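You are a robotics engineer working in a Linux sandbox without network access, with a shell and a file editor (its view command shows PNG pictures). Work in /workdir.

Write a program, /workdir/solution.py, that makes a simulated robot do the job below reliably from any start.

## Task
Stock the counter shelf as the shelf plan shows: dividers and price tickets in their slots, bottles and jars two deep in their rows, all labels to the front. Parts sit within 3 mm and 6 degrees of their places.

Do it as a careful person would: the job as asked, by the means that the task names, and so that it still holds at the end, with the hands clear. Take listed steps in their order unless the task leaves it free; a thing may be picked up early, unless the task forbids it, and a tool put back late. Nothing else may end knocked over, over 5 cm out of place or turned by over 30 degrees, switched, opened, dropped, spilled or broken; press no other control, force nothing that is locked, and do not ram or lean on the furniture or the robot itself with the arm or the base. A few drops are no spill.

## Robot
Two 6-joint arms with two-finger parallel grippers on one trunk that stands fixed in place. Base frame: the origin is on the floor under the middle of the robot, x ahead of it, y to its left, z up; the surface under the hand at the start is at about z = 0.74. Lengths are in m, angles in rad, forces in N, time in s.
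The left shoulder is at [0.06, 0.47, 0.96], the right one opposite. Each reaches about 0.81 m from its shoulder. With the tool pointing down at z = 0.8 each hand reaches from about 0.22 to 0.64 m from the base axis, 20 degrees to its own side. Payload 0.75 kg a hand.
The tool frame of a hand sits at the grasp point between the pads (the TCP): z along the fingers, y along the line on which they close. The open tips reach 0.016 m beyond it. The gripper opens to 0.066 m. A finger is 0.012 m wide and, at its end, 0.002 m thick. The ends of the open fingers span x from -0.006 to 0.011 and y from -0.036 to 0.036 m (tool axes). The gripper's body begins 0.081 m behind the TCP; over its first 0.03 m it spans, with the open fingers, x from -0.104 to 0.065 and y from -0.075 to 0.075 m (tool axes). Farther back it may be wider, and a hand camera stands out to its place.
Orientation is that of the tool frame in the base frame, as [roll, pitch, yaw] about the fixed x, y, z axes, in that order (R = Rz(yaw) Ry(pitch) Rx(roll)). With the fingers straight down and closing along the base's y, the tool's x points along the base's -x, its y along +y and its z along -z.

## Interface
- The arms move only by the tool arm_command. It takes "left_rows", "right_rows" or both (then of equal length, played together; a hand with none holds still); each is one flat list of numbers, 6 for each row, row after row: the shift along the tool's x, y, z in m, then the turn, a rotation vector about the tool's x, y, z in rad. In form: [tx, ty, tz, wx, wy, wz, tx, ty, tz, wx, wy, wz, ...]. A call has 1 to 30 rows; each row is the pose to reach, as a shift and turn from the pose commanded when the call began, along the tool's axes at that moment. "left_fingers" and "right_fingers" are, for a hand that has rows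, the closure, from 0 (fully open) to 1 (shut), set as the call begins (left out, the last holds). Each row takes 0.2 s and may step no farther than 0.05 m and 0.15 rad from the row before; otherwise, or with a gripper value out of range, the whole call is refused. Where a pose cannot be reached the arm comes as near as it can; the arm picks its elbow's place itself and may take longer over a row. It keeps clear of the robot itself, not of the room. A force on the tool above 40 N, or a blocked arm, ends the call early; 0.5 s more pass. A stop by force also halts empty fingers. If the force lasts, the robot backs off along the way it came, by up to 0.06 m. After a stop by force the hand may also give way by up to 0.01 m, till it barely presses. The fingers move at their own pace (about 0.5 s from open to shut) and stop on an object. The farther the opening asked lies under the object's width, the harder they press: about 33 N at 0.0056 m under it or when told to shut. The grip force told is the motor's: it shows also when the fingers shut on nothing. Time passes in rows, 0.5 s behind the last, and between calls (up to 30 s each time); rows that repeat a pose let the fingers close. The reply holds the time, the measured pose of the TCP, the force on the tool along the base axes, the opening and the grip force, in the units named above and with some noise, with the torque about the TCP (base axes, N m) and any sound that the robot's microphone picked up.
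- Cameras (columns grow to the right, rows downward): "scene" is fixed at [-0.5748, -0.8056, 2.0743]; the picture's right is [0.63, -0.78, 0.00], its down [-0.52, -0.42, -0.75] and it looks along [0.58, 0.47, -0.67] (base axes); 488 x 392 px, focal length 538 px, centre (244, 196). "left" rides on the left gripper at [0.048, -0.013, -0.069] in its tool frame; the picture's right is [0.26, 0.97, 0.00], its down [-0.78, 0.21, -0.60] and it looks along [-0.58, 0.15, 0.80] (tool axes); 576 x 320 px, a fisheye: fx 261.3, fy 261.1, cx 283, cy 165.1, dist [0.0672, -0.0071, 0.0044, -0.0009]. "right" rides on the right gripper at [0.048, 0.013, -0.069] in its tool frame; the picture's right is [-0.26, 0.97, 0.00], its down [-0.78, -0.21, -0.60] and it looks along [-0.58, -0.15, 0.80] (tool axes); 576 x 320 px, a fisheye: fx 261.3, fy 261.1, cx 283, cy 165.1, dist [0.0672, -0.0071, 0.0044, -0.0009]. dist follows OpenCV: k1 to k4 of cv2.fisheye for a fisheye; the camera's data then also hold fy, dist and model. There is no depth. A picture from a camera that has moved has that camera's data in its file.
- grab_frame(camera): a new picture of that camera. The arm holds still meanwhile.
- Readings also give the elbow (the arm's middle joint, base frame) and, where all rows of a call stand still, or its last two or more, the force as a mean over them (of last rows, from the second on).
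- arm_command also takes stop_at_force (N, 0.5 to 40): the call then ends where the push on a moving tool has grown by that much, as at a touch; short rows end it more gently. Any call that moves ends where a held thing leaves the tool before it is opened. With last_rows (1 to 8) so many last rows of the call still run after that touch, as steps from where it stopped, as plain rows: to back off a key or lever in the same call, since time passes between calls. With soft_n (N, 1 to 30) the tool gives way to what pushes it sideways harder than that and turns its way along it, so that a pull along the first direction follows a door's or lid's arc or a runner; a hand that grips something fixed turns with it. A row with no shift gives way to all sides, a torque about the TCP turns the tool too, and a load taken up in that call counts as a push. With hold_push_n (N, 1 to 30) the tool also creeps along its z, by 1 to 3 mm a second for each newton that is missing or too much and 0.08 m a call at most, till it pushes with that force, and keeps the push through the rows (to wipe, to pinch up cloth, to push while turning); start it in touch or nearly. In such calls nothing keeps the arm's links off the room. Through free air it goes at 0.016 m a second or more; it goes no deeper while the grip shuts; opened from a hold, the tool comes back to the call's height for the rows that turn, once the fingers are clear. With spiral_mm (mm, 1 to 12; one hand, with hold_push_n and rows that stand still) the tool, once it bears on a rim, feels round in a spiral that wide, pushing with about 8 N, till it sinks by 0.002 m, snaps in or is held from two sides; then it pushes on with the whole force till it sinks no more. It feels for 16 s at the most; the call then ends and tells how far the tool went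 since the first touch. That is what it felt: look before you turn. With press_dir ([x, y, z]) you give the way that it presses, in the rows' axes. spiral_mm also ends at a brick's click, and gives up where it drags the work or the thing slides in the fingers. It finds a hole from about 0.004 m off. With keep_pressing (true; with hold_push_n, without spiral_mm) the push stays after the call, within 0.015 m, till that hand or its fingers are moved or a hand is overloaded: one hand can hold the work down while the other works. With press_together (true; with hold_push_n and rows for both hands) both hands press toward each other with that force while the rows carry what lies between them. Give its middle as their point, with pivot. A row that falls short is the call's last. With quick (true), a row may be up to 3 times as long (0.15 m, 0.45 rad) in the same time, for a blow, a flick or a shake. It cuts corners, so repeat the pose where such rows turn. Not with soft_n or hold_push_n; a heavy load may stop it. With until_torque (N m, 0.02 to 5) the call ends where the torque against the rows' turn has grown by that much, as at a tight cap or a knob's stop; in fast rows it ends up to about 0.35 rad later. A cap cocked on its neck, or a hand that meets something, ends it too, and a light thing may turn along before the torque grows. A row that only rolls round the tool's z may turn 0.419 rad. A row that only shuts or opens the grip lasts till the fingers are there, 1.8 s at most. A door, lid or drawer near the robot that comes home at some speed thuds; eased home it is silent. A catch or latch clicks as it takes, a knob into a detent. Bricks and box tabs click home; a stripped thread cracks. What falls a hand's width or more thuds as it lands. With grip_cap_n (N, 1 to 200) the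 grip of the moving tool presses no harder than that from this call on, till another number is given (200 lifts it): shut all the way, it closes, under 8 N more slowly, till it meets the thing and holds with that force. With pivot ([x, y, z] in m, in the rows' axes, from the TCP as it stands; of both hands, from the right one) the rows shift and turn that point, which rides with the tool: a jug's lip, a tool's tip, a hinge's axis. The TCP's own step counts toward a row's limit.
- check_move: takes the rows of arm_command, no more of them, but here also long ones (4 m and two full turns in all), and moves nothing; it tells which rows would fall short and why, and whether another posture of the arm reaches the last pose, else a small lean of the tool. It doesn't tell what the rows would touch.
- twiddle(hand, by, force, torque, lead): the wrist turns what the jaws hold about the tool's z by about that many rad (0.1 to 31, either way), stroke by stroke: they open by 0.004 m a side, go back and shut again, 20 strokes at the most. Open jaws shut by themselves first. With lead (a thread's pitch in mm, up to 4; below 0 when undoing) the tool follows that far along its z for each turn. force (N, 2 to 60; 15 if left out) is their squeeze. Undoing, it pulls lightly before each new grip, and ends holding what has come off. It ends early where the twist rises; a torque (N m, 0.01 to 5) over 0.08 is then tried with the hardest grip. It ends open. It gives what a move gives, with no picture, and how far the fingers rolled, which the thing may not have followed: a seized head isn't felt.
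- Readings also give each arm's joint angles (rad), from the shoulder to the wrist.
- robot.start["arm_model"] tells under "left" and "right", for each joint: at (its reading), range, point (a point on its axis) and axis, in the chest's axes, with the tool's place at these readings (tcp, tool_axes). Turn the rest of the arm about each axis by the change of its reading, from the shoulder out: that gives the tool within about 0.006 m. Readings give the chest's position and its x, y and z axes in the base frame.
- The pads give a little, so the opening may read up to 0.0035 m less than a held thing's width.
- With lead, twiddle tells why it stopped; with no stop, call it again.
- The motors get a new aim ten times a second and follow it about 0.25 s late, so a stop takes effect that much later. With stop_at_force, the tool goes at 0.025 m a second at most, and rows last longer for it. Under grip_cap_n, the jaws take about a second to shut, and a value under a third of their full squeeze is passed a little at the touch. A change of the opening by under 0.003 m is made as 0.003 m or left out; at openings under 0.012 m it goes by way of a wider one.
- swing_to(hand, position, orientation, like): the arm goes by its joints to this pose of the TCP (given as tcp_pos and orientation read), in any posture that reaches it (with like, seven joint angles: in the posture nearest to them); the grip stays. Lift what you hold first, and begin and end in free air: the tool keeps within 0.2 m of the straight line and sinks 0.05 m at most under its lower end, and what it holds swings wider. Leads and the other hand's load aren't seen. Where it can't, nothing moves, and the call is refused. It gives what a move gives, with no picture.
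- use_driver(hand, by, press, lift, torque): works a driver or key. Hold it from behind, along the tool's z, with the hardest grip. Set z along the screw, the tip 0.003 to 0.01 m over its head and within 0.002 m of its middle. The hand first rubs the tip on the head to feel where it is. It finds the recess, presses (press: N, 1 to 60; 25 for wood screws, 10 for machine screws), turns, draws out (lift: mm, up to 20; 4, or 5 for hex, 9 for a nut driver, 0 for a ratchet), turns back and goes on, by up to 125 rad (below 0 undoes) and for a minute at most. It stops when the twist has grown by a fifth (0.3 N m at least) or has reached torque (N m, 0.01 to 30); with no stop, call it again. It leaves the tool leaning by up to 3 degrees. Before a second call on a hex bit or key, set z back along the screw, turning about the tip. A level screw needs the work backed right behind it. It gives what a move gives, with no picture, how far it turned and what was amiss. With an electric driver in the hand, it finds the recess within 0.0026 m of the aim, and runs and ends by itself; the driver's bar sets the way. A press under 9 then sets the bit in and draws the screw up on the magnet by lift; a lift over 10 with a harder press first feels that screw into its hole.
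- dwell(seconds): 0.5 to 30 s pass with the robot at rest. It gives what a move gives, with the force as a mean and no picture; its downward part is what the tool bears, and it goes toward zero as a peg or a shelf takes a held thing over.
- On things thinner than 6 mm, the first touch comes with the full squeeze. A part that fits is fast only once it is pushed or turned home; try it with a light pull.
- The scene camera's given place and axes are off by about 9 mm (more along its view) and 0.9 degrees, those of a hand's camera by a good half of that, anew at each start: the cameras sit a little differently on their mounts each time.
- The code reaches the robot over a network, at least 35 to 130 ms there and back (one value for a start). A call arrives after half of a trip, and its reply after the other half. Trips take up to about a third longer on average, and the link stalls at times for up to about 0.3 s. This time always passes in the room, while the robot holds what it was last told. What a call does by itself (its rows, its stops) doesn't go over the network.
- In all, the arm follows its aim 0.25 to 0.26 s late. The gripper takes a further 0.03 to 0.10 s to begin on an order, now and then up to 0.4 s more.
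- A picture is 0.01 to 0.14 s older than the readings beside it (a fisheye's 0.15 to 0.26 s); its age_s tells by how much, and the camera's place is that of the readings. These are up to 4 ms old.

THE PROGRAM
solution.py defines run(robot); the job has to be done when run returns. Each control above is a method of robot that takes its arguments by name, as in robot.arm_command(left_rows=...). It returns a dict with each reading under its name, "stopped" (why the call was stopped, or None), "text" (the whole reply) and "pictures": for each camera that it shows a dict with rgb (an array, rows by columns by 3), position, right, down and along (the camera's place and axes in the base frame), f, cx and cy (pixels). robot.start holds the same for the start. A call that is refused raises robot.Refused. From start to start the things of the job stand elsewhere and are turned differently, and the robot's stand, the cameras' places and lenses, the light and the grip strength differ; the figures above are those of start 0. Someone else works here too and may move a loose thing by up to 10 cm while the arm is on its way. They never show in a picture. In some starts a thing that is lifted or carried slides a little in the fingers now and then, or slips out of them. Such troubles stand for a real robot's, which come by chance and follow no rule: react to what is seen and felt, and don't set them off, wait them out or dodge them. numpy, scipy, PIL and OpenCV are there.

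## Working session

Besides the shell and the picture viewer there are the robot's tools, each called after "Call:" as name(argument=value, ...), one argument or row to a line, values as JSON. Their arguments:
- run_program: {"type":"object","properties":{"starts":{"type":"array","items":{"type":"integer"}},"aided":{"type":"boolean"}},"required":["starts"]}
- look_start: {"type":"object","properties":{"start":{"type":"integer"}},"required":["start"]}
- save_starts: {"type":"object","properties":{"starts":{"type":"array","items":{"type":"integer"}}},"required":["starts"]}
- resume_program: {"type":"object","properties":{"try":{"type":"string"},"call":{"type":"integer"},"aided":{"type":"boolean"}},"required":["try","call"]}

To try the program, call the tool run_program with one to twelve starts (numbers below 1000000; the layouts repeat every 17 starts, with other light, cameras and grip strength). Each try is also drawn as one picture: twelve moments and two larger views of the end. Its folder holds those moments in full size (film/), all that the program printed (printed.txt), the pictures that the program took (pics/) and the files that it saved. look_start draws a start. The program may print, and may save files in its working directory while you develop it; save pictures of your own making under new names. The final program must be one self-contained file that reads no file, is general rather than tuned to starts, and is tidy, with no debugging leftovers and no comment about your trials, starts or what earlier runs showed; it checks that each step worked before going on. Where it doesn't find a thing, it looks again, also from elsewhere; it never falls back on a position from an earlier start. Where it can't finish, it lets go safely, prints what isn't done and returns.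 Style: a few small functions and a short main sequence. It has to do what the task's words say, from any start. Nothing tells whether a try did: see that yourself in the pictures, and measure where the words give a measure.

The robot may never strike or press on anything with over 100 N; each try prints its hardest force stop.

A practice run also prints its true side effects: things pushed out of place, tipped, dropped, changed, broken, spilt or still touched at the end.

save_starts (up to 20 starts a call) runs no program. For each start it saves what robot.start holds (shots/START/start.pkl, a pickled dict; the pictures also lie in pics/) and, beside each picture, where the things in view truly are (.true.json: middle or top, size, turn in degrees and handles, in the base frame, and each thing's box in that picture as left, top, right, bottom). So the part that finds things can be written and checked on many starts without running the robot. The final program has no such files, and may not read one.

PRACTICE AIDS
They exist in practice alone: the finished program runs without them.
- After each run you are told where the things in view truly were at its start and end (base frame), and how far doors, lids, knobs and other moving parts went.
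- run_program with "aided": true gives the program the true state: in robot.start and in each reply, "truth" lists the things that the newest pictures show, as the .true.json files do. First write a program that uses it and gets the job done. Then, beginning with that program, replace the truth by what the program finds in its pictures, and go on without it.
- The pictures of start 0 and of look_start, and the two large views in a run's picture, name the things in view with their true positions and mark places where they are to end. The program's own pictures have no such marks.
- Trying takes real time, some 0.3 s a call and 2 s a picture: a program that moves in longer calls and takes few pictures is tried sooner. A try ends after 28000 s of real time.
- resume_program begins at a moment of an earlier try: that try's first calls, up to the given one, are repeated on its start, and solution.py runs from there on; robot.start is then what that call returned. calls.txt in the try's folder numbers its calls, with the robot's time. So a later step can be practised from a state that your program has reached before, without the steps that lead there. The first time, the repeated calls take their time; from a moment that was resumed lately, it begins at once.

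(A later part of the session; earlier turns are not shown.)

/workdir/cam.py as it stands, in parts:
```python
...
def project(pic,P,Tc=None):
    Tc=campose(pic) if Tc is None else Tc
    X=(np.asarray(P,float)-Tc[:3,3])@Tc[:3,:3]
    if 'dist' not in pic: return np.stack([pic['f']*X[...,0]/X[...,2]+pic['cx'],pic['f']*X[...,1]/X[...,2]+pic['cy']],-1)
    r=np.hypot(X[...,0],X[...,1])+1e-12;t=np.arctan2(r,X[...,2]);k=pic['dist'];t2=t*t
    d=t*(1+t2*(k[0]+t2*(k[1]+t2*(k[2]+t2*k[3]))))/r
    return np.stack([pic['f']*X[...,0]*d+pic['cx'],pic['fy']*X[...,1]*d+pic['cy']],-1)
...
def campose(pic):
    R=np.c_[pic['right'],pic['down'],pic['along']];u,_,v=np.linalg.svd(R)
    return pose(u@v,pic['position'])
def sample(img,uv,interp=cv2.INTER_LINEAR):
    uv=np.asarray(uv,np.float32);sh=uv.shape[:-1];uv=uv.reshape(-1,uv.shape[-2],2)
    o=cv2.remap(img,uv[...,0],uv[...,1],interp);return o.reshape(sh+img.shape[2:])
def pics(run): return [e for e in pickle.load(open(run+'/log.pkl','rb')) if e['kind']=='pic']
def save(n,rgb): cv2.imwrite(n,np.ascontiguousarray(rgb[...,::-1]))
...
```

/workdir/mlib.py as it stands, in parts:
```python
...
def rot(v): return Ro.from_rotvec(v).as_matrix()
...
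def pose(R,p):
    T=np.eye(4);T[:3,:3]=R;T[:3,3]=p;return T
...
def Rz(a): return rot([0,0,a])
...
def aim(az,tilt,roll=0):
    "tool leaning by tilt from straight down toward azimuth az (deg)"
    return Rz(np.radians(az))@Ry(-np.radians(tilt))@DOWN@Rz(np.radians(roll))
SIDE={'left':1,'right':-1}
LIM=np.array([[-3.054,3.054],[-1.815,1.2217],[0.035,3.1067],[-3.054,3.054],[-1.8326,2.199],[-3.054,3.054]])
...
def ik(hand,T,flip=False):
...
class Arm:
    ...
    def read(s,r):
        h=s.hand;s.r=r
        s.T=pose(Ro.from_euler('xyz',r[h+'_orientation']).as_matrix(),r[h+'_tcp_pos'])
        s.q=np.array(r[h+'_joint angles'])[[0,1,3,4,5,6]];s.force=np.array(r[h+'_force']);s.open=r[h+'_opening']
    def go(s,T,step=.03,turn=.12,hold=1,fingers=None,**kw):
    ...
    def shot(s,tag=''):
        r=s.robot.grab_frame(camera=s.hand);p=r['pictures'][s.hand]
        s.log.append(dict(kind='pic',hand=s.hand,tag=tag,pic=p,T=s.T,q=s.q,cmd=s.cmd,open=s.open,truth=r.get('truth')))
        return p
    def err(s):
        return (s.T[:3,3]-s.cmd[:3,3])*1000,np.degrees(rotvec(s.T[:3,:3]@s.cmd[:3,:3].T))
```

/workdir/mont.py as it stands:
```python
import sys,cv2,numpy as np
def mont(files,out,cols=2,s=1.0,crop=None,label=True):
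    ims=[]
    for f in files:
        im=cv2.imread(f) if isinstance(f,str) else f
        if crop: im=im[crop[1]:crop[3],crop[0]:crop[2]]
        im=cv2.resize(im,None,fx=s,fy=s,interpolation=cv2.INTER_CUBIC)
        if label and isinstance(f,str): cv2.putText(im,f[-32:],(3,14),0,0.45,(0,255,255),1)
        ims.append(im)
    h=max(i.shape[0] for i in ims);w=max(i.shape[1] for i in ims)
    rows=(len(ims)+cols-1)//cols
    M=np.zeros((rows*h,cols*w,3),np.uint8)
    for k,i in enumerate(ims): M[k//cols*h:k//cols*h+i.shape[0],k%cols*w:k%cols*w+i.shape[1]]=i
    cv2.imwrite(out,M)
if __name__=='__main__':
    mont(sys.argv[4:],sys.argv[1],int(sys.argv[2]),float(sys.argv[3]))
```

View /workdir/tmp/a.png

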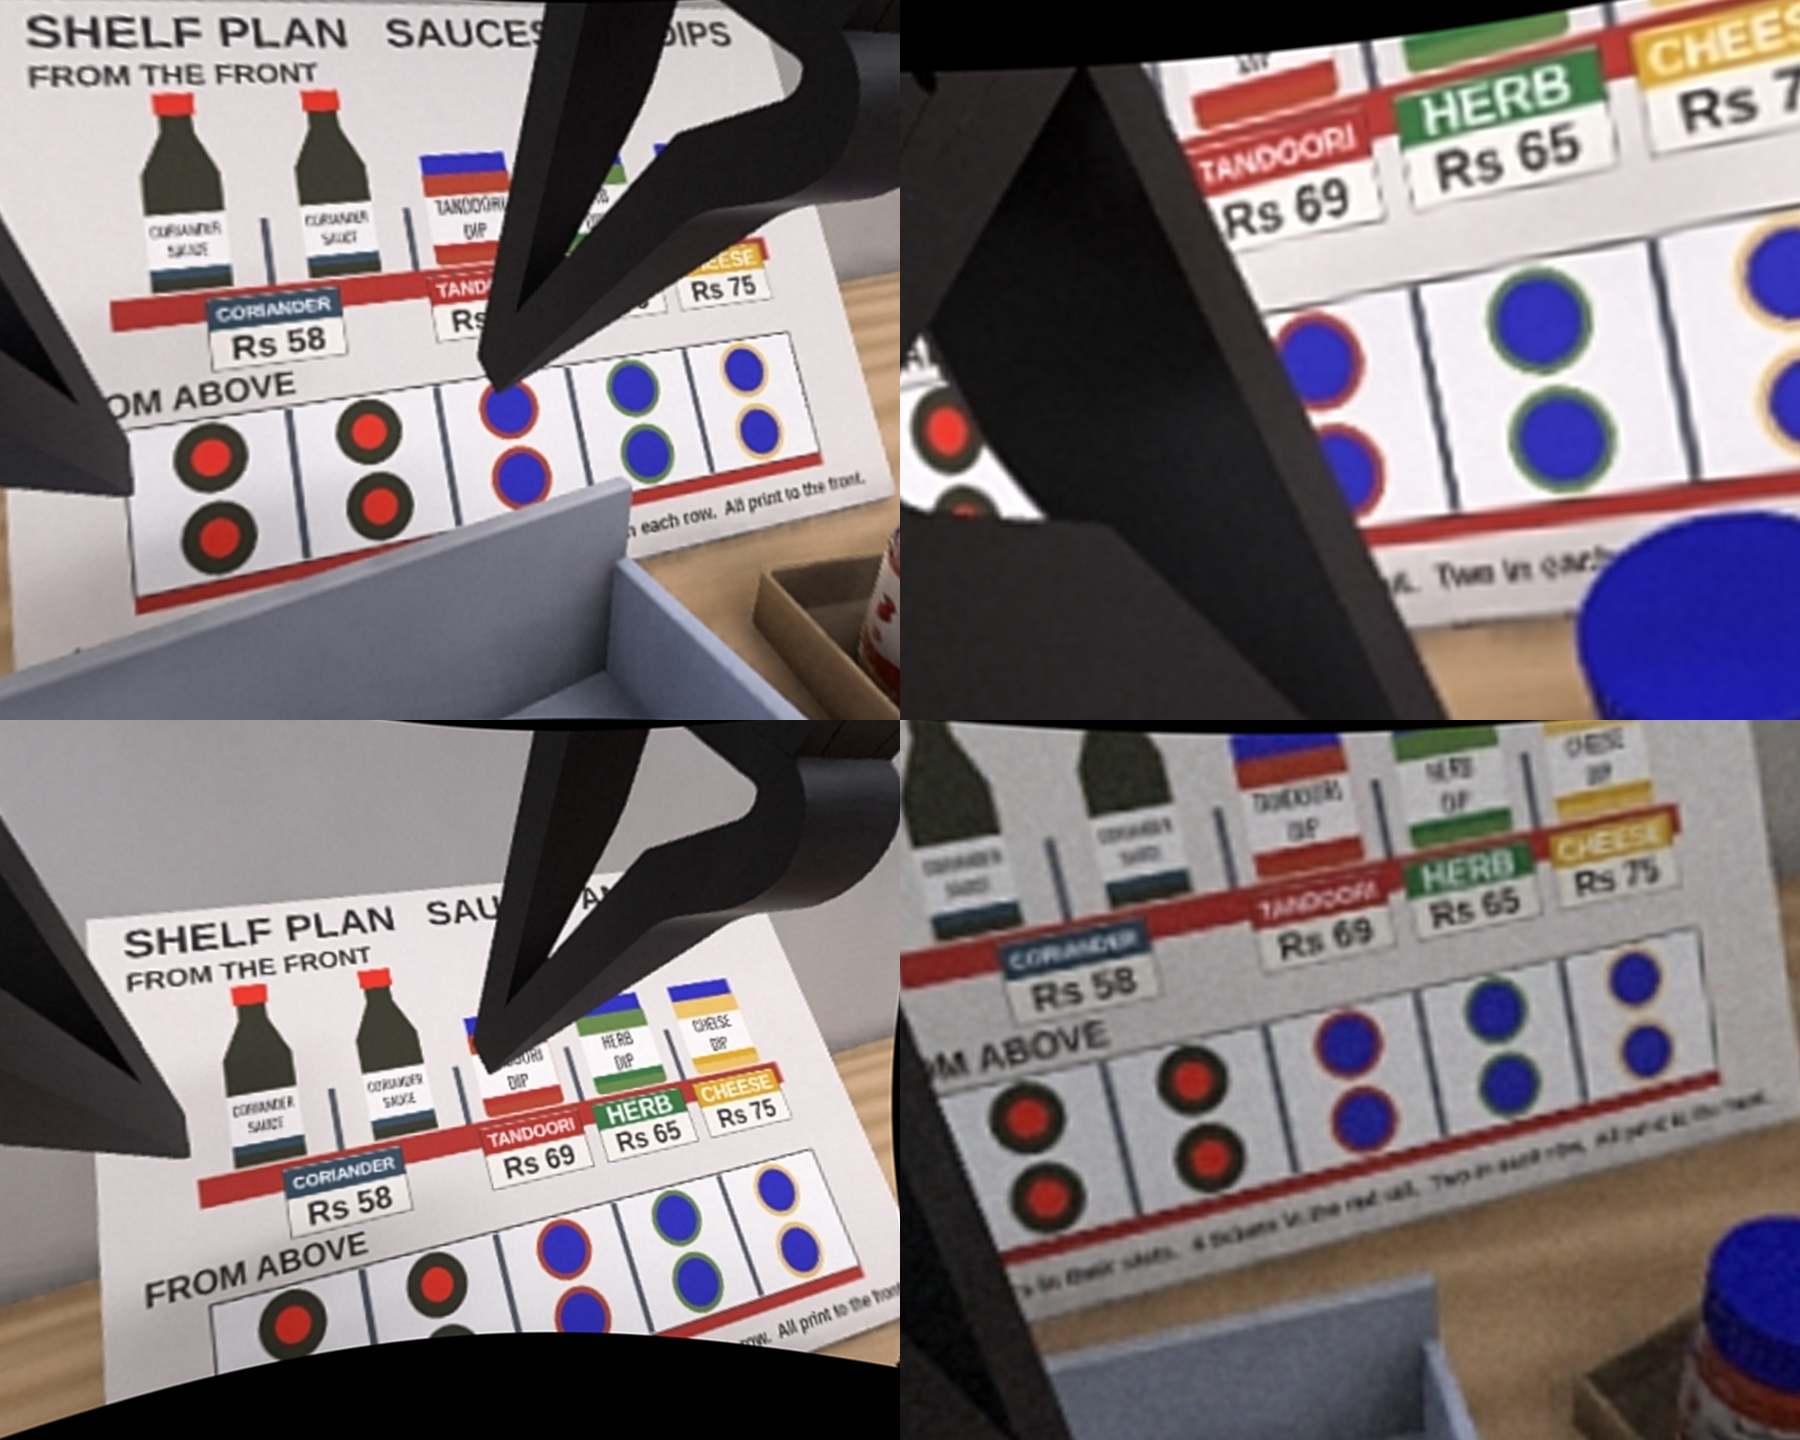

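```bash
cd /workdir; cat >> cam.py <<'E'
def grid(rgb,s=3,crop=None):
    x0,y0,x1,y1=crop or (0,0,rgb.shape[1],rgb.shape[0])
    im=cv2.resize(np.ascontiguousarray(rgb[y0:y1,x0:x1]),None,fx=s,fy=s,interpolation=cv2.INTER_CUBIC)
    for x in range((x0+19)//20*20,x1,20):
        cv2.putText(im,str(x),(int((x-x0+.5)*s)-10,10),0,.35,(255,255,0),1)
        for y in range((y0+19)//20*20,y1,20): cv2.circle(im,(int((x-x0+.5)*s),int((y-y0+.5)*s)),1,(0,255,0),-1)
    for y in range((y0+19)//20*20,y1,20): cv2.putText(im,str(y),(0,int((y-y0+.5)*s)+3),0,.35,(255,255,0),1)
    return im
E
python3 - <<'E'
import sys;sys.path.insert(0,'/workdir')
from cam import *
P=pics('/workdir/runs/004_start0')
save('/workdir/tmp/a.png',np.vstack([grid(P[i]['pic']['rgb']) for i in (2,4)]))
save('/workdir/tmp/b.png',np.vstack([grid(P[i]['pic']['rgb']) for i in (12,13)]))
E
```

```text
(no output)
```

View /workdir/tmp/a.png

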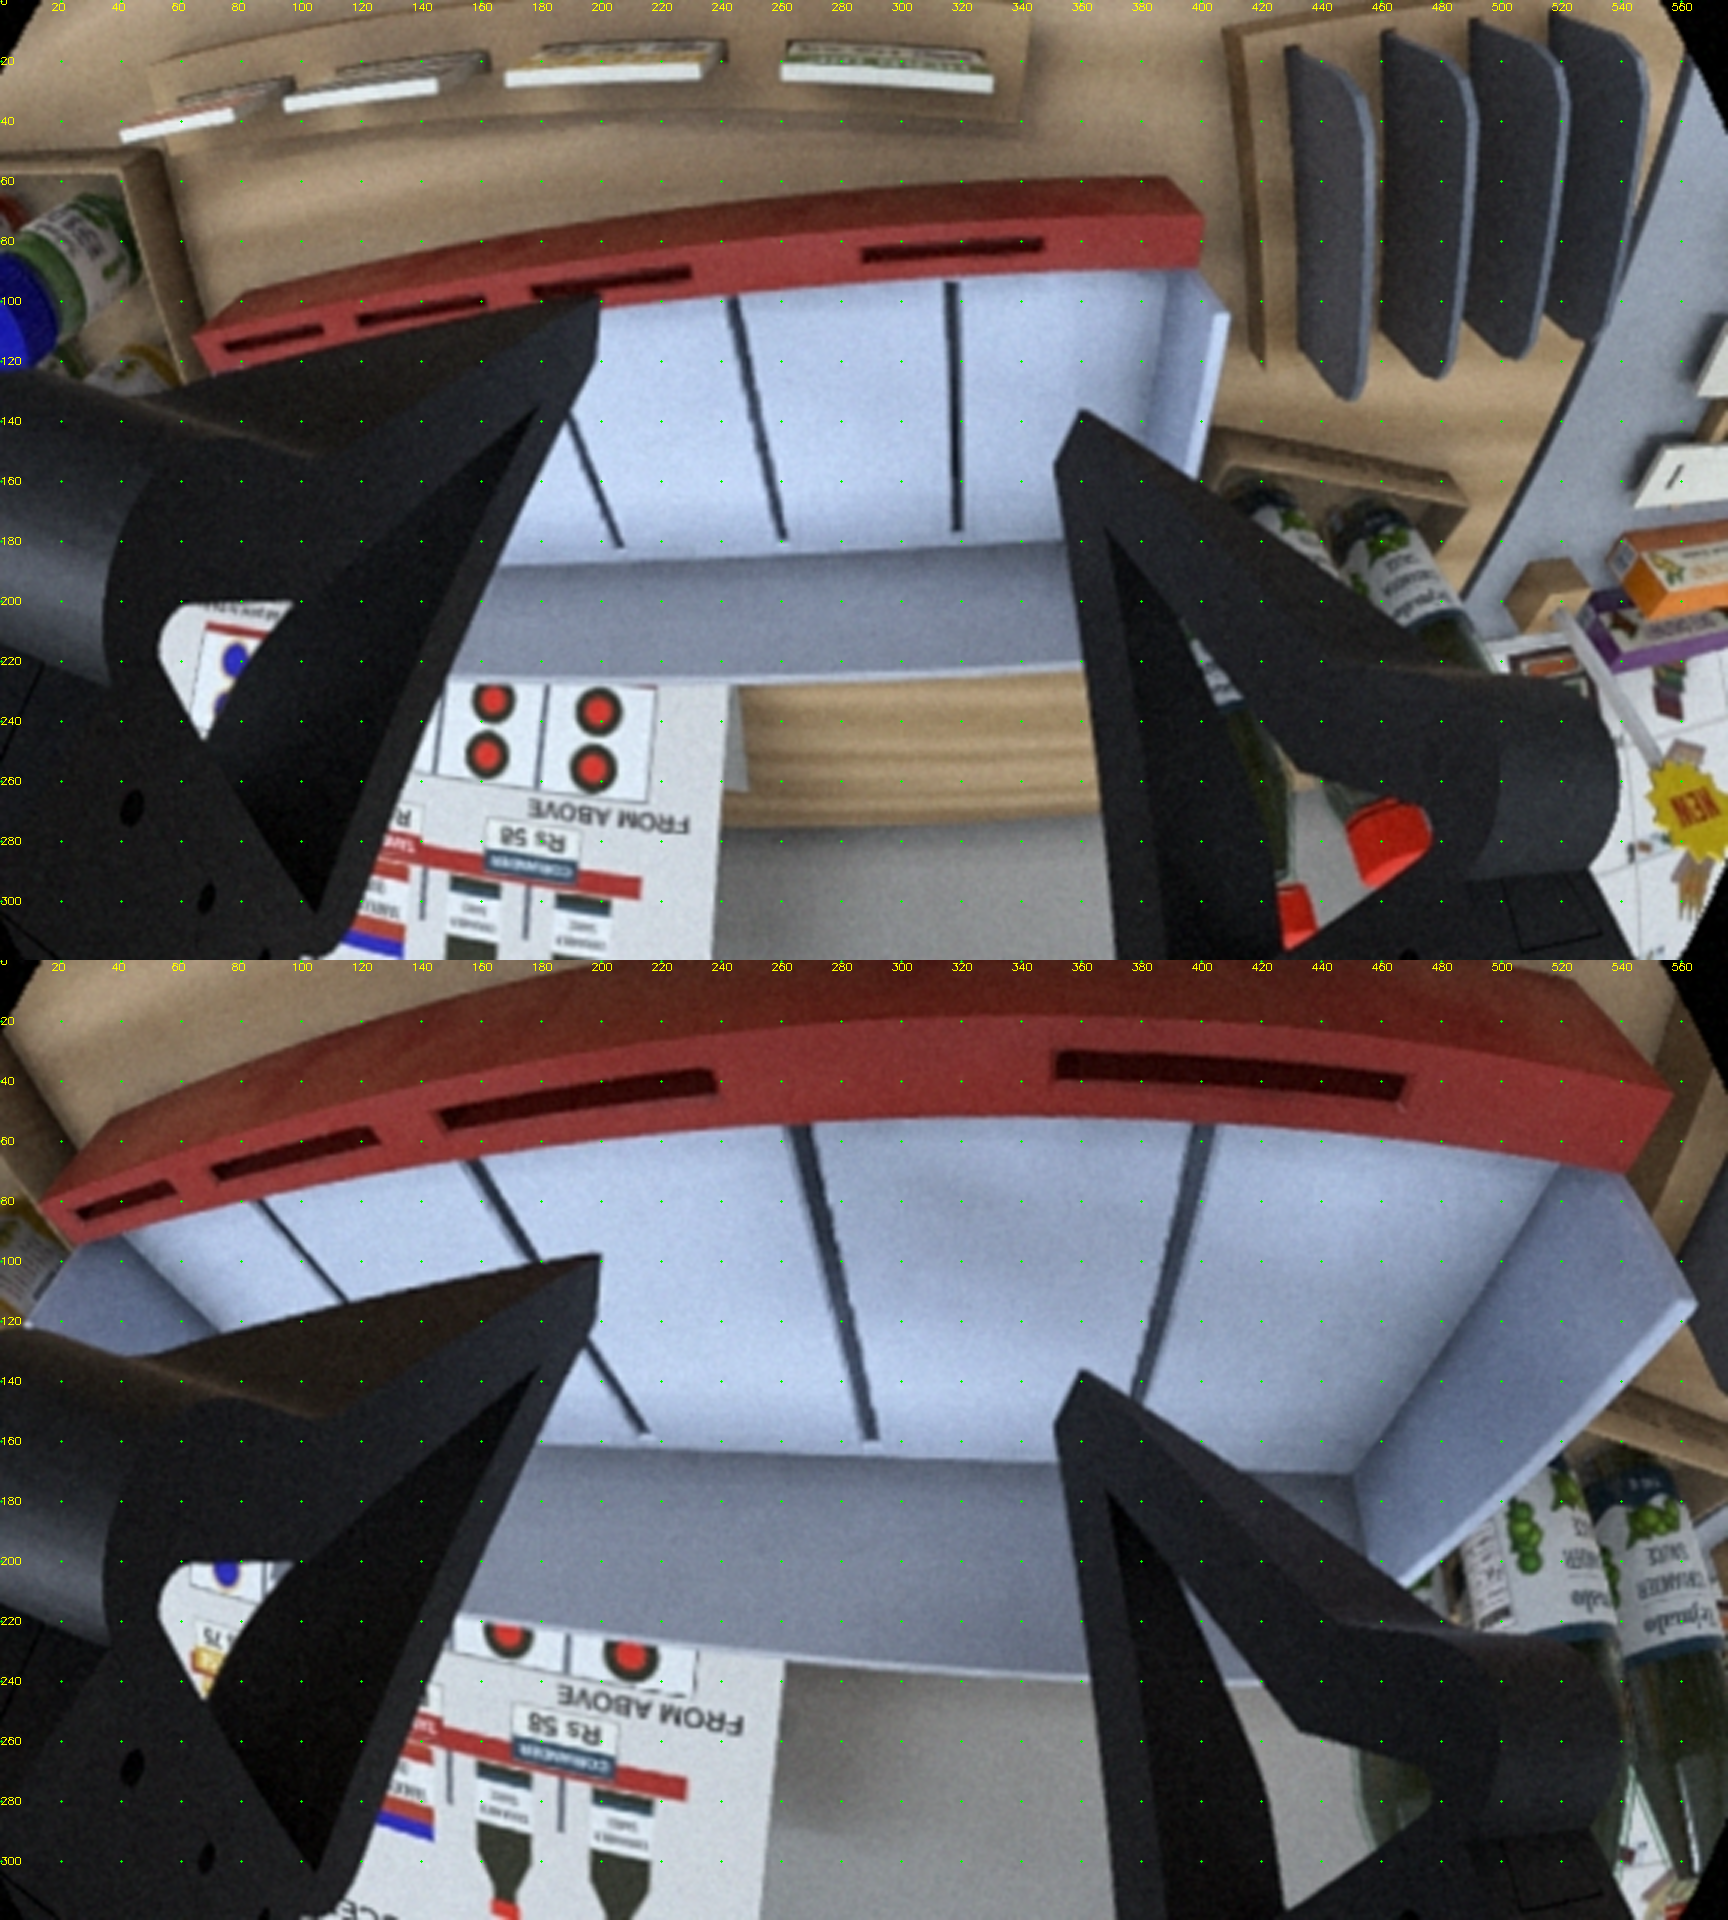

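View /workdir/tmp/b.png

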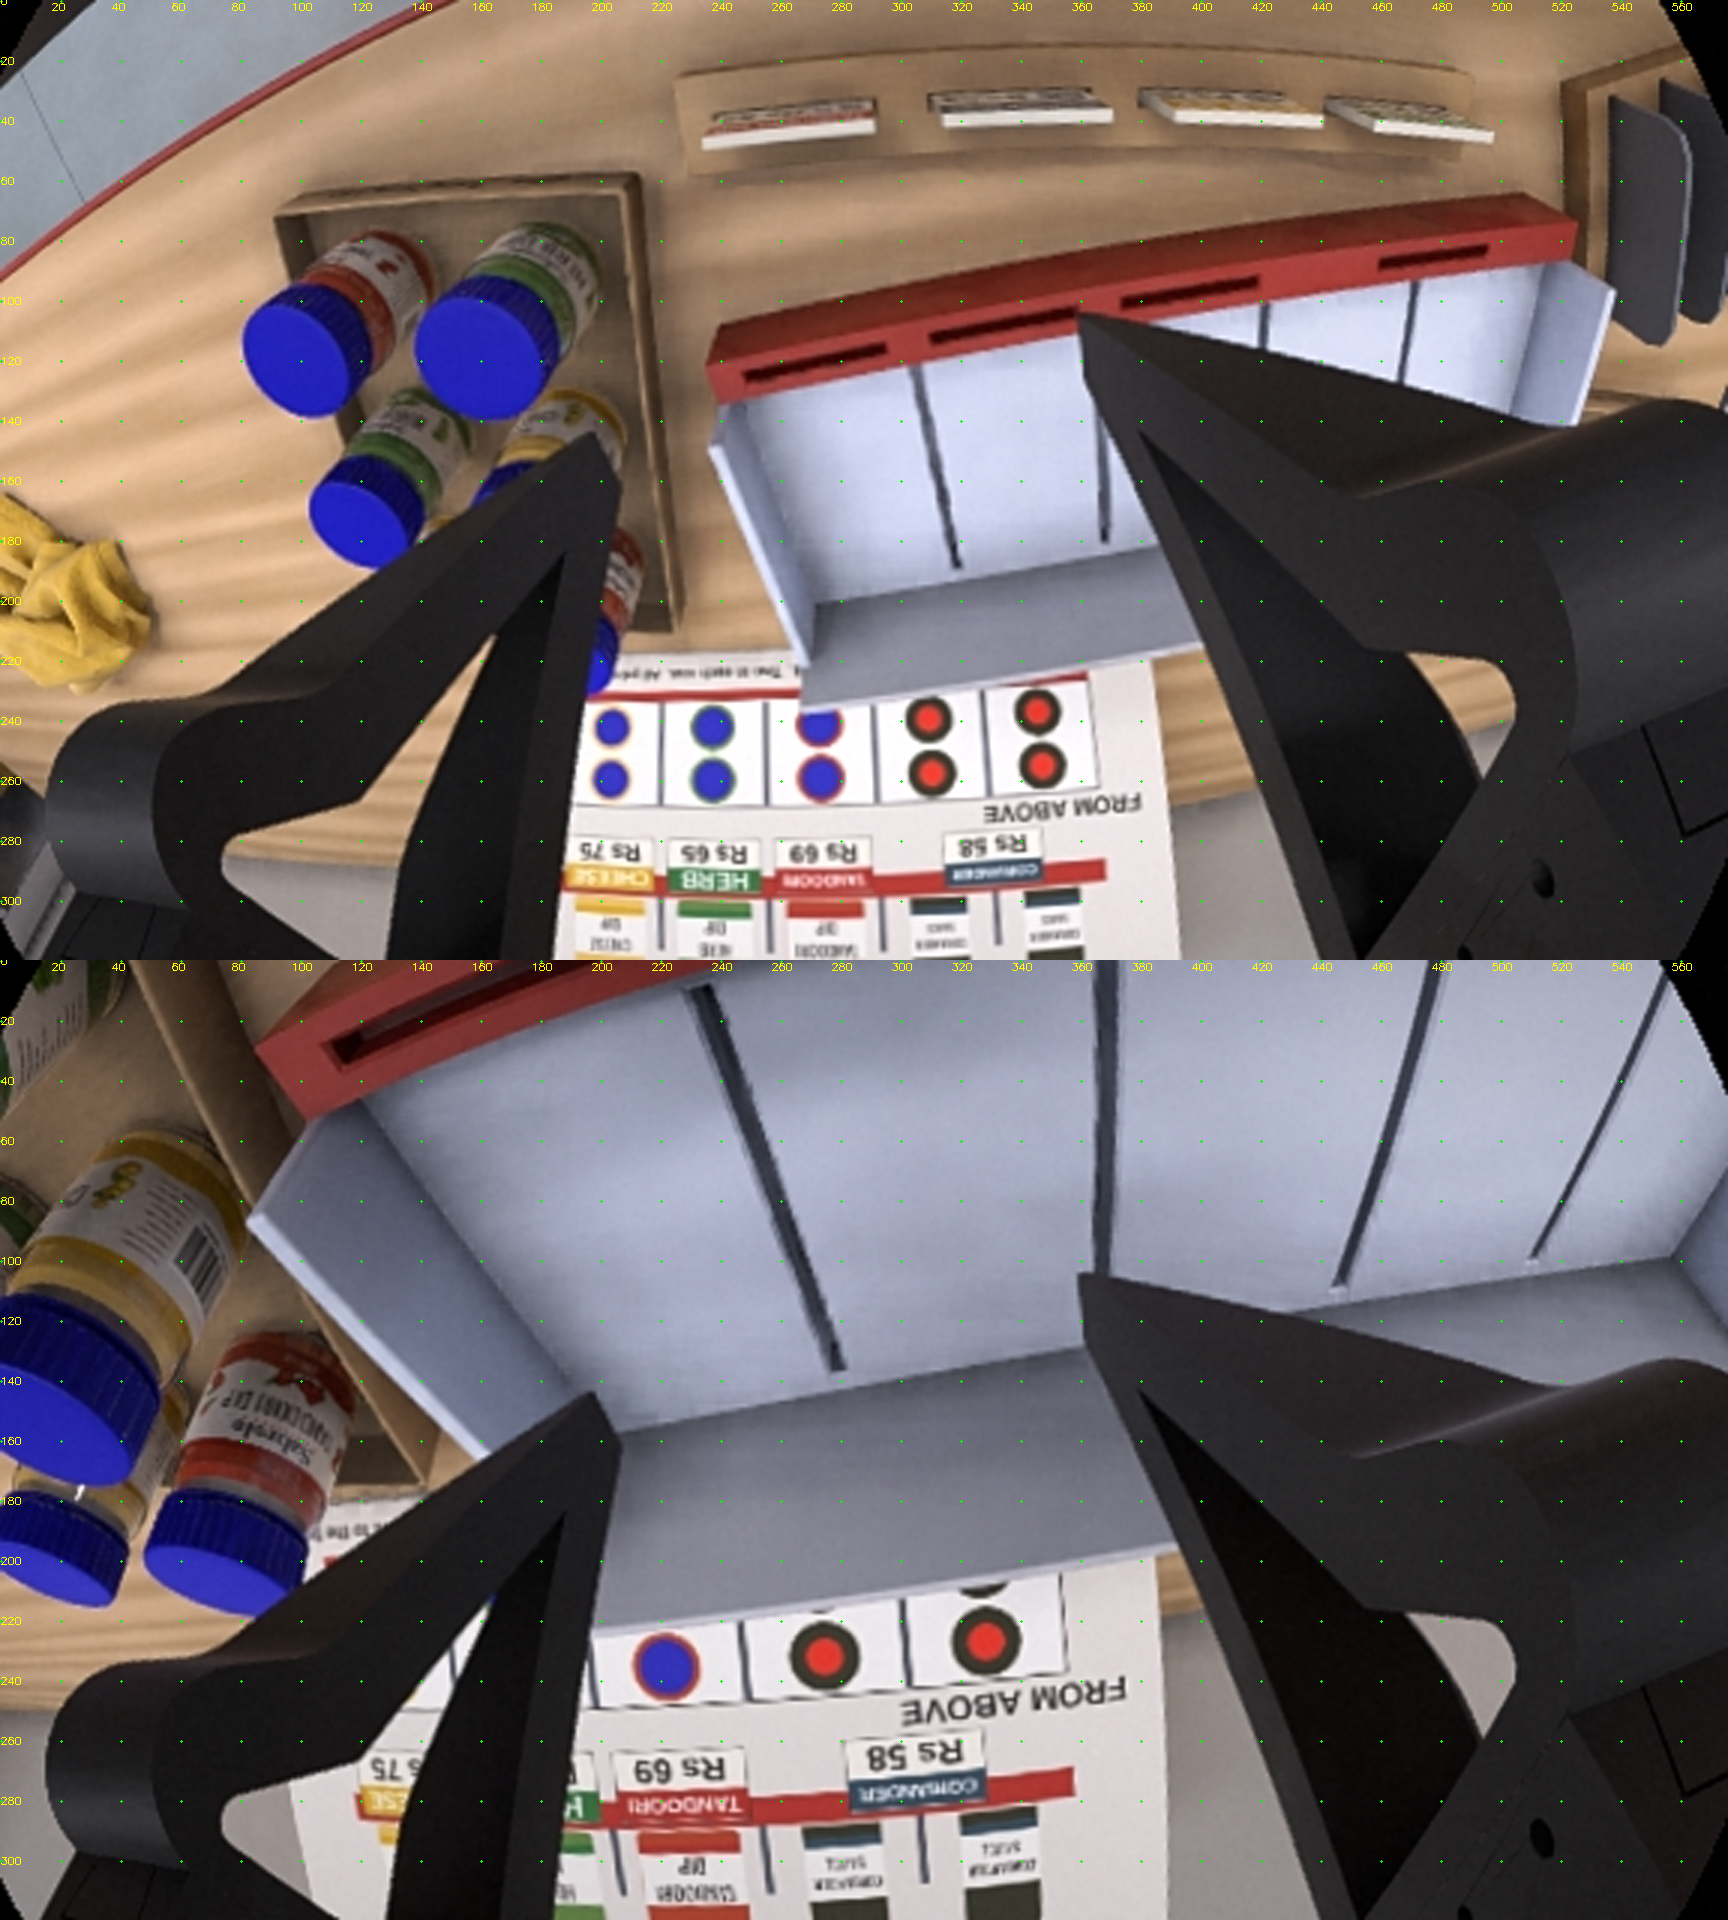

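```bash
cd /workdir; cat > tmp/ba0.py <<'E'
import sys;sys.path.insert(0,'/workdir')
from cam import *
from scipy.optimize import least_squares
P=pics('/workdir/runs/004_start0')
G0=dict(W=.19,a=.02,zr=.78,zf=.76,xb=.15,zb=.86,zs=.81,t=.005,p=.075,s0=.023,s1=.147,tx=.01,tl=.031,z0=.74,X=.42,Y=-.03,A=0.)
def pts(g):
    W=g['W'];d={}
    for n,s in(('L',1),('R',-1)):
        d['tf'+n]=(0,s*W,g['zr']);d['tb'+n]=(g['a'],s*W,g['zr']);d['bf'+n]=(0,s*W,g['z0'])
        d['side'+n]=(g['a'],s*W,g['zs']);d['fb'+n]=(g['xb'],s*(W-g['t']),g['zf']);d['bt'+n]=(g['xb']+g['t'],s*W,g['zb'])
    for k in range(4):
        d[f'far{k+1}']=(g['s1'],(1.5-k)*g['p'],g['zf']);d[f'near{k+1}']=(g['s0'],(1.5-k)*g['p'],g['zf'])
        y=[1.5,0,-1,-2][k]*g['p']
        d[f'T{k+1}+']=(g['tx'],y+g['tl'],g['zr']);d[f'T{k+1}-']=(g['tx'],y-g['tl'],g['zr'])
    d={k:Rz(g['A'])@np.array(v)+[g['X'],g['Y'],0] for k,v in d.items()}
    for k,c in enumerate([(.378,.078),(.366,-.004),(.354,-.087),(.343,-.169)]):
        for n,s in(('+',1),('-',-1)): d[f'k{k+1}{n}']=np.array([*c,.796])+s*.03*np.array([np.cos(np.radians(82)),np.sin(np.radians(82)),0])
    return d
O={2:{'tfL':(1202,212),'tbL':(1200,266),'bfL':(1168,176),'tfR':(192,333),'bfR':(245,290),'sideL':(1228,314),'far1':(958,531),'far2':(783,541),'far3':(621,547),'T1+':(1044,245),'T1-':(861,256),'T2+':(692,272),'T2-':(531,292),'T3+':(486,301),'T3-':(357,321),'T4+':(324,330),'T4-':(224,346),'k1+':(993,84),'k1-':(781,72),'k2+':(700,72),'k2-':(505,79),'k3+':(437,86),'k3-':(285,104),'k4+':(234,115),'k4-':(121,135)},
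4:{'tfL':(1672,1097),'tbL':(1626,1174),'bfL':(1574,981),'tfR':(40,1203),'tbR':(73,1247),'bfR':(112,1115),'sideL':(1697,1303),'fbL':(1352,1474),'far2':(871,1440),'far3':(645,1434),'T1+':(1407,1088),'T1-':(1055,1064),'T2+':(716,1081),'T2-':(440,1121),'T3+':(377,1135),'T3-':(213,1174),'T4+':(174,1188),'T4-':(76,1215)},
12:{'tfR':(706,364),'tbR':(719,404),'bfR':(719,326),'tfL':(1578,224),'tbL':(1573,259),'bfL':(1524,193),'sideR':(708,450),'sideL':(1616,291),'far4':(957,568),'far3':(1105,542),'fbR':(816,604),'btR':(802,712),'T4-':(744,378),'T4+':(887,348),'T3-':(930,339),'T3+':(1079,313),'T2-':(1121,304),'T2+':(1259,282),'T1-':(1378,265),'T1+':(1488,249),'k4-':(702,144),'k4+':(875,126),'k3-':(943,121),'k3+':(1112,115),'k2-':(1174,117),'k2+':(1322,121),'k1-':(1374,126),'k1+':(1494,136)},
13:{'tfR':(255,1047),'tbR':(308,1122),'sideR':(246,1220),'far4':(839,1370),'far2':(1339,1288),'far1':(1533,1258),'near4':(697,988),'fbL':(1670,1256),'T4-':(336,1056)}}
K=list(G0)
def res(x,show=False):
    g=dict(zip(K,x));d=pts(g);r=[]
    for j,(i,o) in enumerate(O.items()):
        e=x[len(K)+6*j:][:6];T0=campose(P[i]['pic']);T=pose(rot(e[3:])@T0[:3,:3],T0[:3,3]+e[:3])
        uv=np.array([((a+.5)/3-.5,(b%960+.5)/3-.5) for a,b in o.values()])
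        rr=project(P[i]['pic'],[d[k] for k in o],T)-uv
        if show: print(i,e[:3]*1e3,np.degrees(e[3:]),np.abs(rr).max(),rr.std())
        r+=[rr.ravel(),e[:3]/.02,e[3:]/.1]
    r.append([(g['z0']-.74)/.001])
    return np.concatenate(r)
s=least_squares(res,np.r_[list(G0.values()),np.zeros(24)],loss='soft_l1');res(s.x,True)
print({k:round(float(v),4) for k,v in zip(K,s.x)})
E
python3 tmp/ba0.py
```

```text
2 [-14.0061  -2.5789   4.0469] [-2.1393 -4.1821 -0.6216] 1.2884673191539378 0.4475371400017534
4 [-17.105   -3.2155   4.4854] [-2.3596 -3.5911 -2.1266] 1.6364888590852615 0.5261456509845429
12 [-6.372   4.2879  2.4433] [-1.2943 -0.9033  1.4706] 0.9171986026839818 0.35109527836215293
13 [-7.4233  3.7041  1.4547] [-1.4799 -0.6889  1.7173] 0.7456832725506501 0.3334425950532564
{'W': 0.2065, 'a': 0.0198, 'zr': 0.7816, 'zf': 0.7702, 'xb': 0.1595, 'zb': 0.8388, 'zs': 0.8143, 't': 0.0059, 'p': 0.0802, 's0': 0.027, 's1': 0.1506, 'tx': 0.0093, 'tl': 0.0308, 'z0': 0.7401, 'X': 0.4306, 'Y': -0.0249, 'A': 0.0013}
```

```bash
cd /workdir
cat > tmp/coarse.py <<'E'
import sys;sys.path.insert(0,'/workdir')
from cam import *
from mont import mont
import json
out=[];res={}
for s in range(17):
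    d=pickle.load(open(f'/workdir/shots/{s}/start.pkl','rb'));p=d['pictures']['scene']
    xs=np.arange(.2,.9,.002);ys=np.arange(-.65,.55,.002)
    G=np.stack(np.meshgrid(xs,ys,indexing='ij'),-1);top=sample(p['rgb'],project(p,np.concatenate([G,np.full(G.shape[:2]+(1,),.772)],-1))).astype(np.float32)+8
    r,g,b=top.transpose(2,0,1)
    red=((r>1.7*g)&(r>1.6*b)).astype(np.float32);lb=((b>1.05*r)&(b>110)&(b<1.5*r)).astype(np.float32);wood=((r>1.2*b)&(r<1.6*g)&(r>70)).astype(np.float32)
    best=(-1e9,)
    for a in np.arange(-20,20.1,1):
        t=np.radians(a);u,v=np.meshgrid(np.arange(-50,90)*.002,np.arange(-125,126)*.002,indexing='ij')
        x=u*np.cos(t)+v*np.sin(t);y=-u*np.sin(t)+v*np.cos(t)
        rail=((x>0)&(x<.022)&(abs(y)<.206)).astype(np.float32);fl=((x>.025)&(x<.16)&(abs(y)<.2)).astype(np.float32)
        sc=cv2.matchTemplate(red,rail*3-fl*.3,cv2.TM_CCORR)+cv2.matchTemplate(lb,fl*.5-rail*2,cv2.TM_CCORR)-cv2.matchTemplate(wood,rail*2+fl,cv2.TM_CCORR)
        i,j=np.unravel_index(sc.argmax(),sc.shape)
        if sc[i,j]>best[0]: best=(sc[i,j],xs[i+50],ys[j+125],a)
    print(s,np.array(best));res[s]=[float(v) for v in best[1:]]
    im=np.clip(top-8,0,255).astype(np.uint8).copy()
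    c=(np.array([[0,-.206,0],[0,.206,0],[.166,.206,0],[.166,-.206,0]])@Rz(np.radians(best[3])).T)[:,:2]+best[1:3]
    cv2.polylines(im,[np.int32(((c-[.2,-.65])/.002)[:,::-1])],True,(0,255,0),1);out.append(im[::-1,::-1,::-1])
mont(out,'/workdir/tmp/a.png',4,.75);json.dump(res,open('/workdir/tmp/shelves.json','w'))
E
python3 tmp/coarse.py
```

```text
0 [8378.4004    0.42     -0.02     -4.    ]
1 [6180.501    0.468    0.054   -1.   ]
2 [12479.1992     0.416     -0.152     -1.    ]
3 [9820.501    0.444    0.108   -2.   ]
4 [8260.999    0.46    -0.156    5.   ]
5 [10946.0996     0.43       0.07      -1.    ]
6 [9861.501    0.456   -0.008    1.   ]
7 [12118.501     0.488    -0.078     0.   ]
8 [13143.001     0.488    -0.016     1.   ]
9 [8190.       0.452    0.072   -1.   ]
10 [7906.499    0.52     0.008   -1.   ]
11 [13145.7998     0.544      0.026      1.    ]
12 [13087.001     0.496    -0.032    -1.   ]
13 [13201.2002     0.414     -0.066     -1.    ]
14 [11491.5       0.408    -0.044     2.   ]
15 [5837.2007    0.482     0.072   -15.    ]
16 [6639.       0.464   -0.078   -1.   ]
```

View /workdir/tmp/a.png

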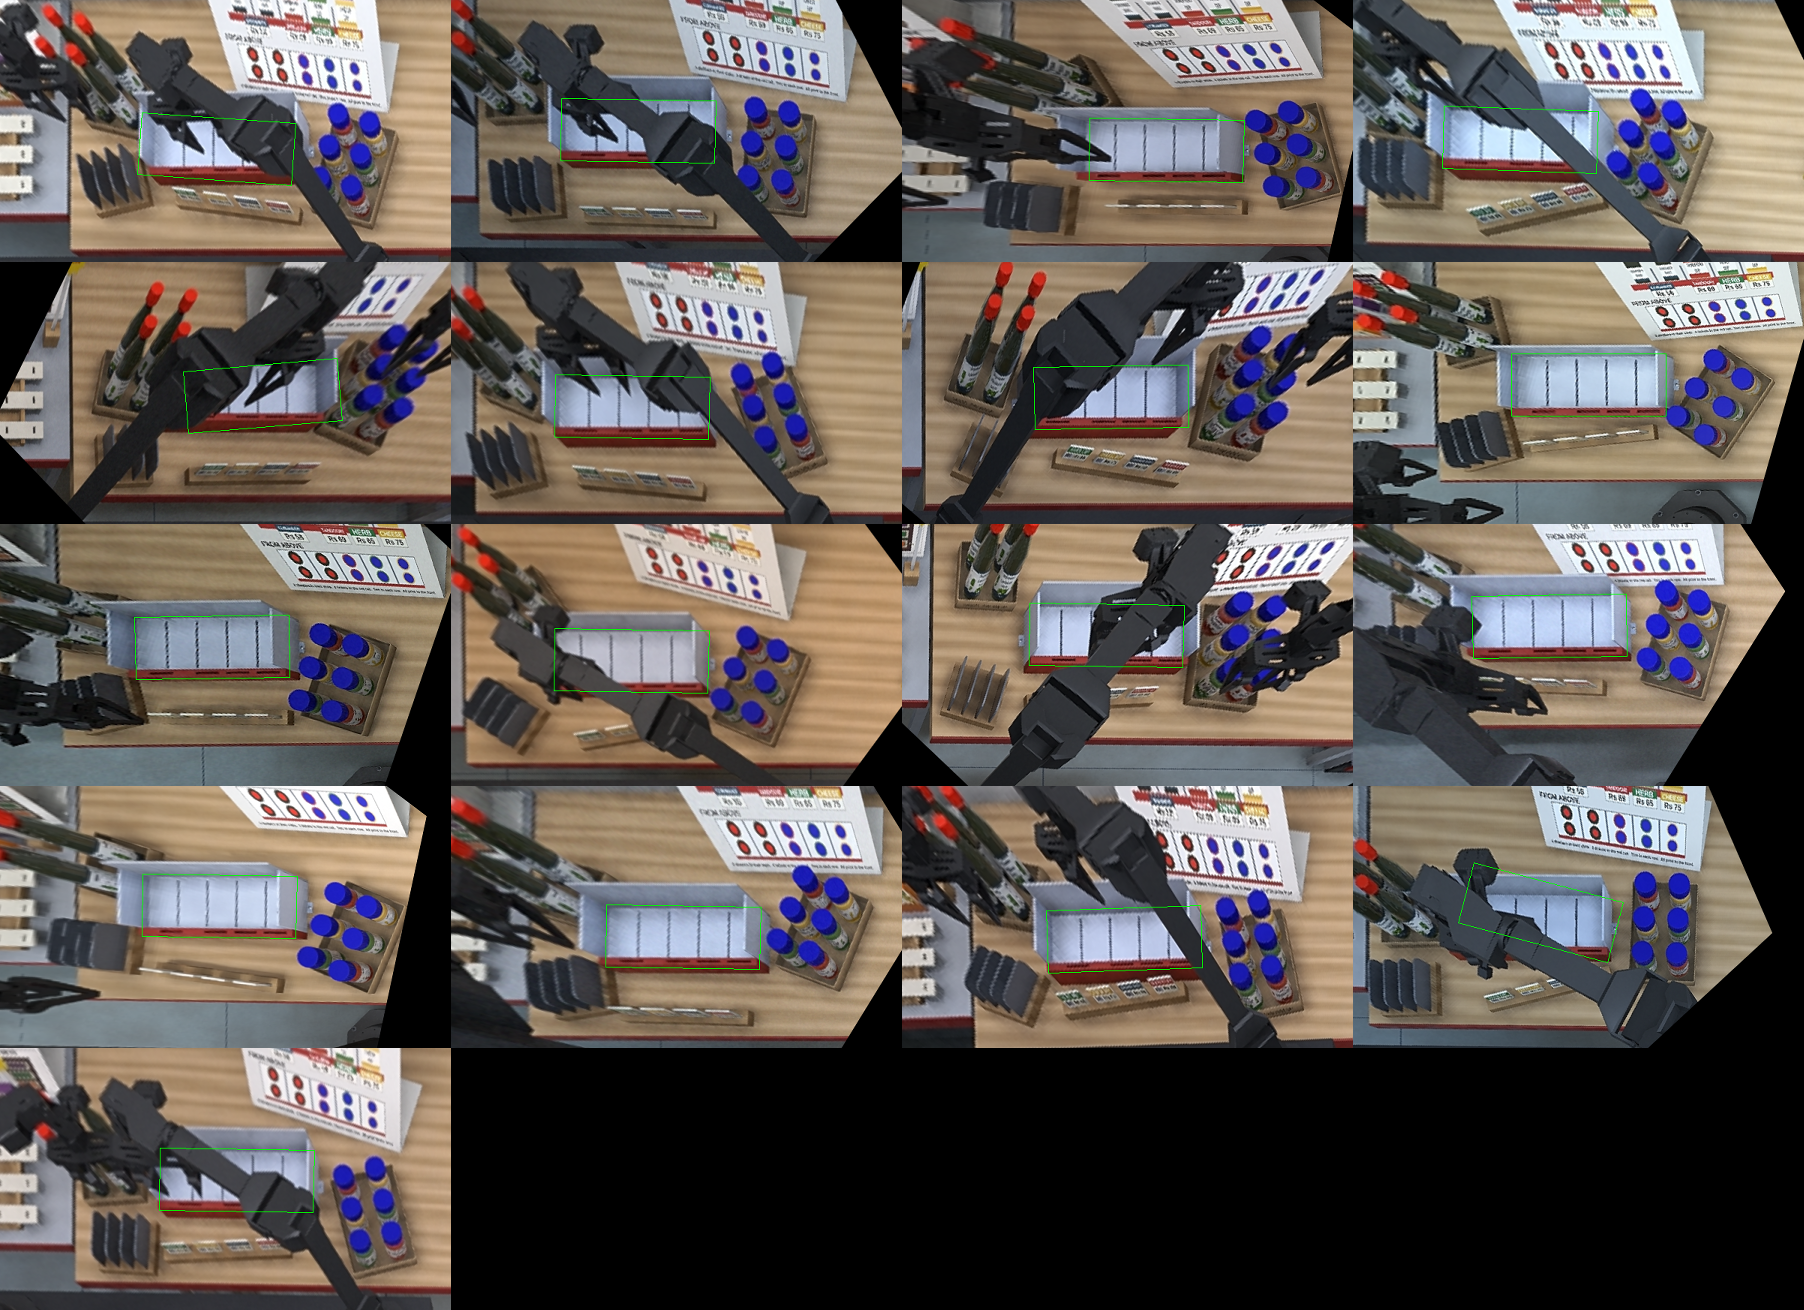

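```bash
cd /workdir; cat >> mlib.py <<'E'
def best_ik(hand,T,near):
    c=[ik(hand,T,f)[0] for f in(False,True)]
    c=[q for q in c if q is not None and (q>LIM[:,0]+.03).all() and (q<LIM[:,1]-.03).all()]
    return min(c,key=lambda q:np.abs(q-near).sum()) if c else None
def swing(A,T,q):
    r=A.robot.swing_to(hand=A.hand,position=[float(x) for x in T[:3,3]],orientation=[float(x) for x in Ro.from_matrix(T[:3,:3]).as_euler('xyz')],like=[float(x) for x in np.insert(q,2,0)])
    A.read(r);A.cmd=T.copy()
    A.log.append(dict(kind='swing',hand=A.hand,cmd=A.cmd,T=A.T,q=A.q,force=A.force,open=A.open,text=r['text'],stopped=r['stopped'],time=r['time']))
    if r['stopped']: print('STOP',r['stopped']);A.cmd=A.T.copy()
    return r
E
cat > ex2.py <<'E'
SH={0.4004:(.43,-.025),0.3496:(.416,-.152),0.3417:(.444,.108),0.3188:(.544,.026)}
def run(robot):
    log=[];arms={h:Arm(robot,h,log) for h in SIDE};L,R=arms.values()
    k=min(SH,key=lambda k:abs(k-robot.start['left_tcp_pos'][0]));X,Y=SH[k]
    rng=np.random.default_rng(int(k*1e4))
    park={h:pose(aim(0,0),[.25,.42*SIDE[h],1.05]) for h in SIDE}
    try:
        for h,A in arms.items():
            A.go(pose(A.cmd[:3,:3],[*A.cmd[:2,3],1.06]));A.go(park[h])
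        for h,A in arms.items():
            for f in(1,.5,0): A.go(A.cmd,fingers=f,hold=3);A.shot('fingers')
            for roll in(0,180):
                n=0
                while n<16:
                    az=rng.uniform(-20,60)*-SIDE[h];tilt=rng.uniform(0,30) if roll==0 else rng.uniform(10,65)
                    Rm=aim(az,tilt,roll+rng.uniform(-30,30))
                    look=Rm@np.array([-.58,.15*SIDE[h],.8])
                    look2=Rm@np.array([-.3,.08*SIDE[h],.95])
                    tgt=np.array([X+rng.uniform(.0,.07),Y+rng.uniform(-.12,.12),.78]);z=rng.uniform(.89,1.0)
                    cam=tgt-look2*(z+.06-.78)/-look2[2]
                    T=pose(Rm,cam-Rm@[.048,-.013*SIDE[h],-.069])
                    q=best_ik(h,T,A.q)
                    if q is None or abs(q[4])<.25 or ik(h,T)[1]<.01 or T[2,3]<.885: continue
                    low=min((T@[x,0,-.1,1])[2] for x in(-.105,.065))
                    if low<.88 or T[0,3]>X+.12 or abs(T[1,3]-Y)>.17: continue
                    if h=='left' and T[1,3]-Y>.08 and T[0,3]>X and T[2,3]<.98: continue
                    n+=1
                    try:
                        if abs(q-A.q).max()>1.2:
                            up=A.cmd.copy();up[2,3]=max(up[2,3],1.0);up[0,3]-=.04;A.go(up)
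                            up=T.copy();up[2,3]=max(up[2,3],1.0);up[0,3]-=.04;qq=best_ik(h,up,q)
                            t=A.r['time'];swing(A,up,qq);print('swing',A.r['time']-t,*A.err())
                        A.go(T,hold=2)
                    except robot.Refused as e: print('refused',e);continue
                    print(h,T[:3,3],*A.err(),A.q,np.abs(A.q-q).max().round(3));A.shot('cal')
            up=A.cmd.copy();up[2,3]=1.05;up[0,3]-=.05;A.go(up);swing(A,park[h],ik(h,park[h])[0])
        if k==0.4004:
            T=pose(aim(0,0),[.33,.10,1.05]);L.go(T)
            Rm=aim(90,50);R.go(pose(aim(0,0),[.33,-.2,1.08]));R.go(pose(Rm,[.33,-.08,1.12]));R.shot('grip')
            for roll in(30,60,90,120,180):
                L.go(pose(aim(0,0,roll),[.33,.10,1.05]),hold=2);log.append(dict(kind='other',T=L.T,q=L.q));R.shot('grip')
    finally:
        pickle.dump(log,open('log.pkl','wb'))
E
cat mlib.py ex2.py > solution.py
```

```text
(no output)
```

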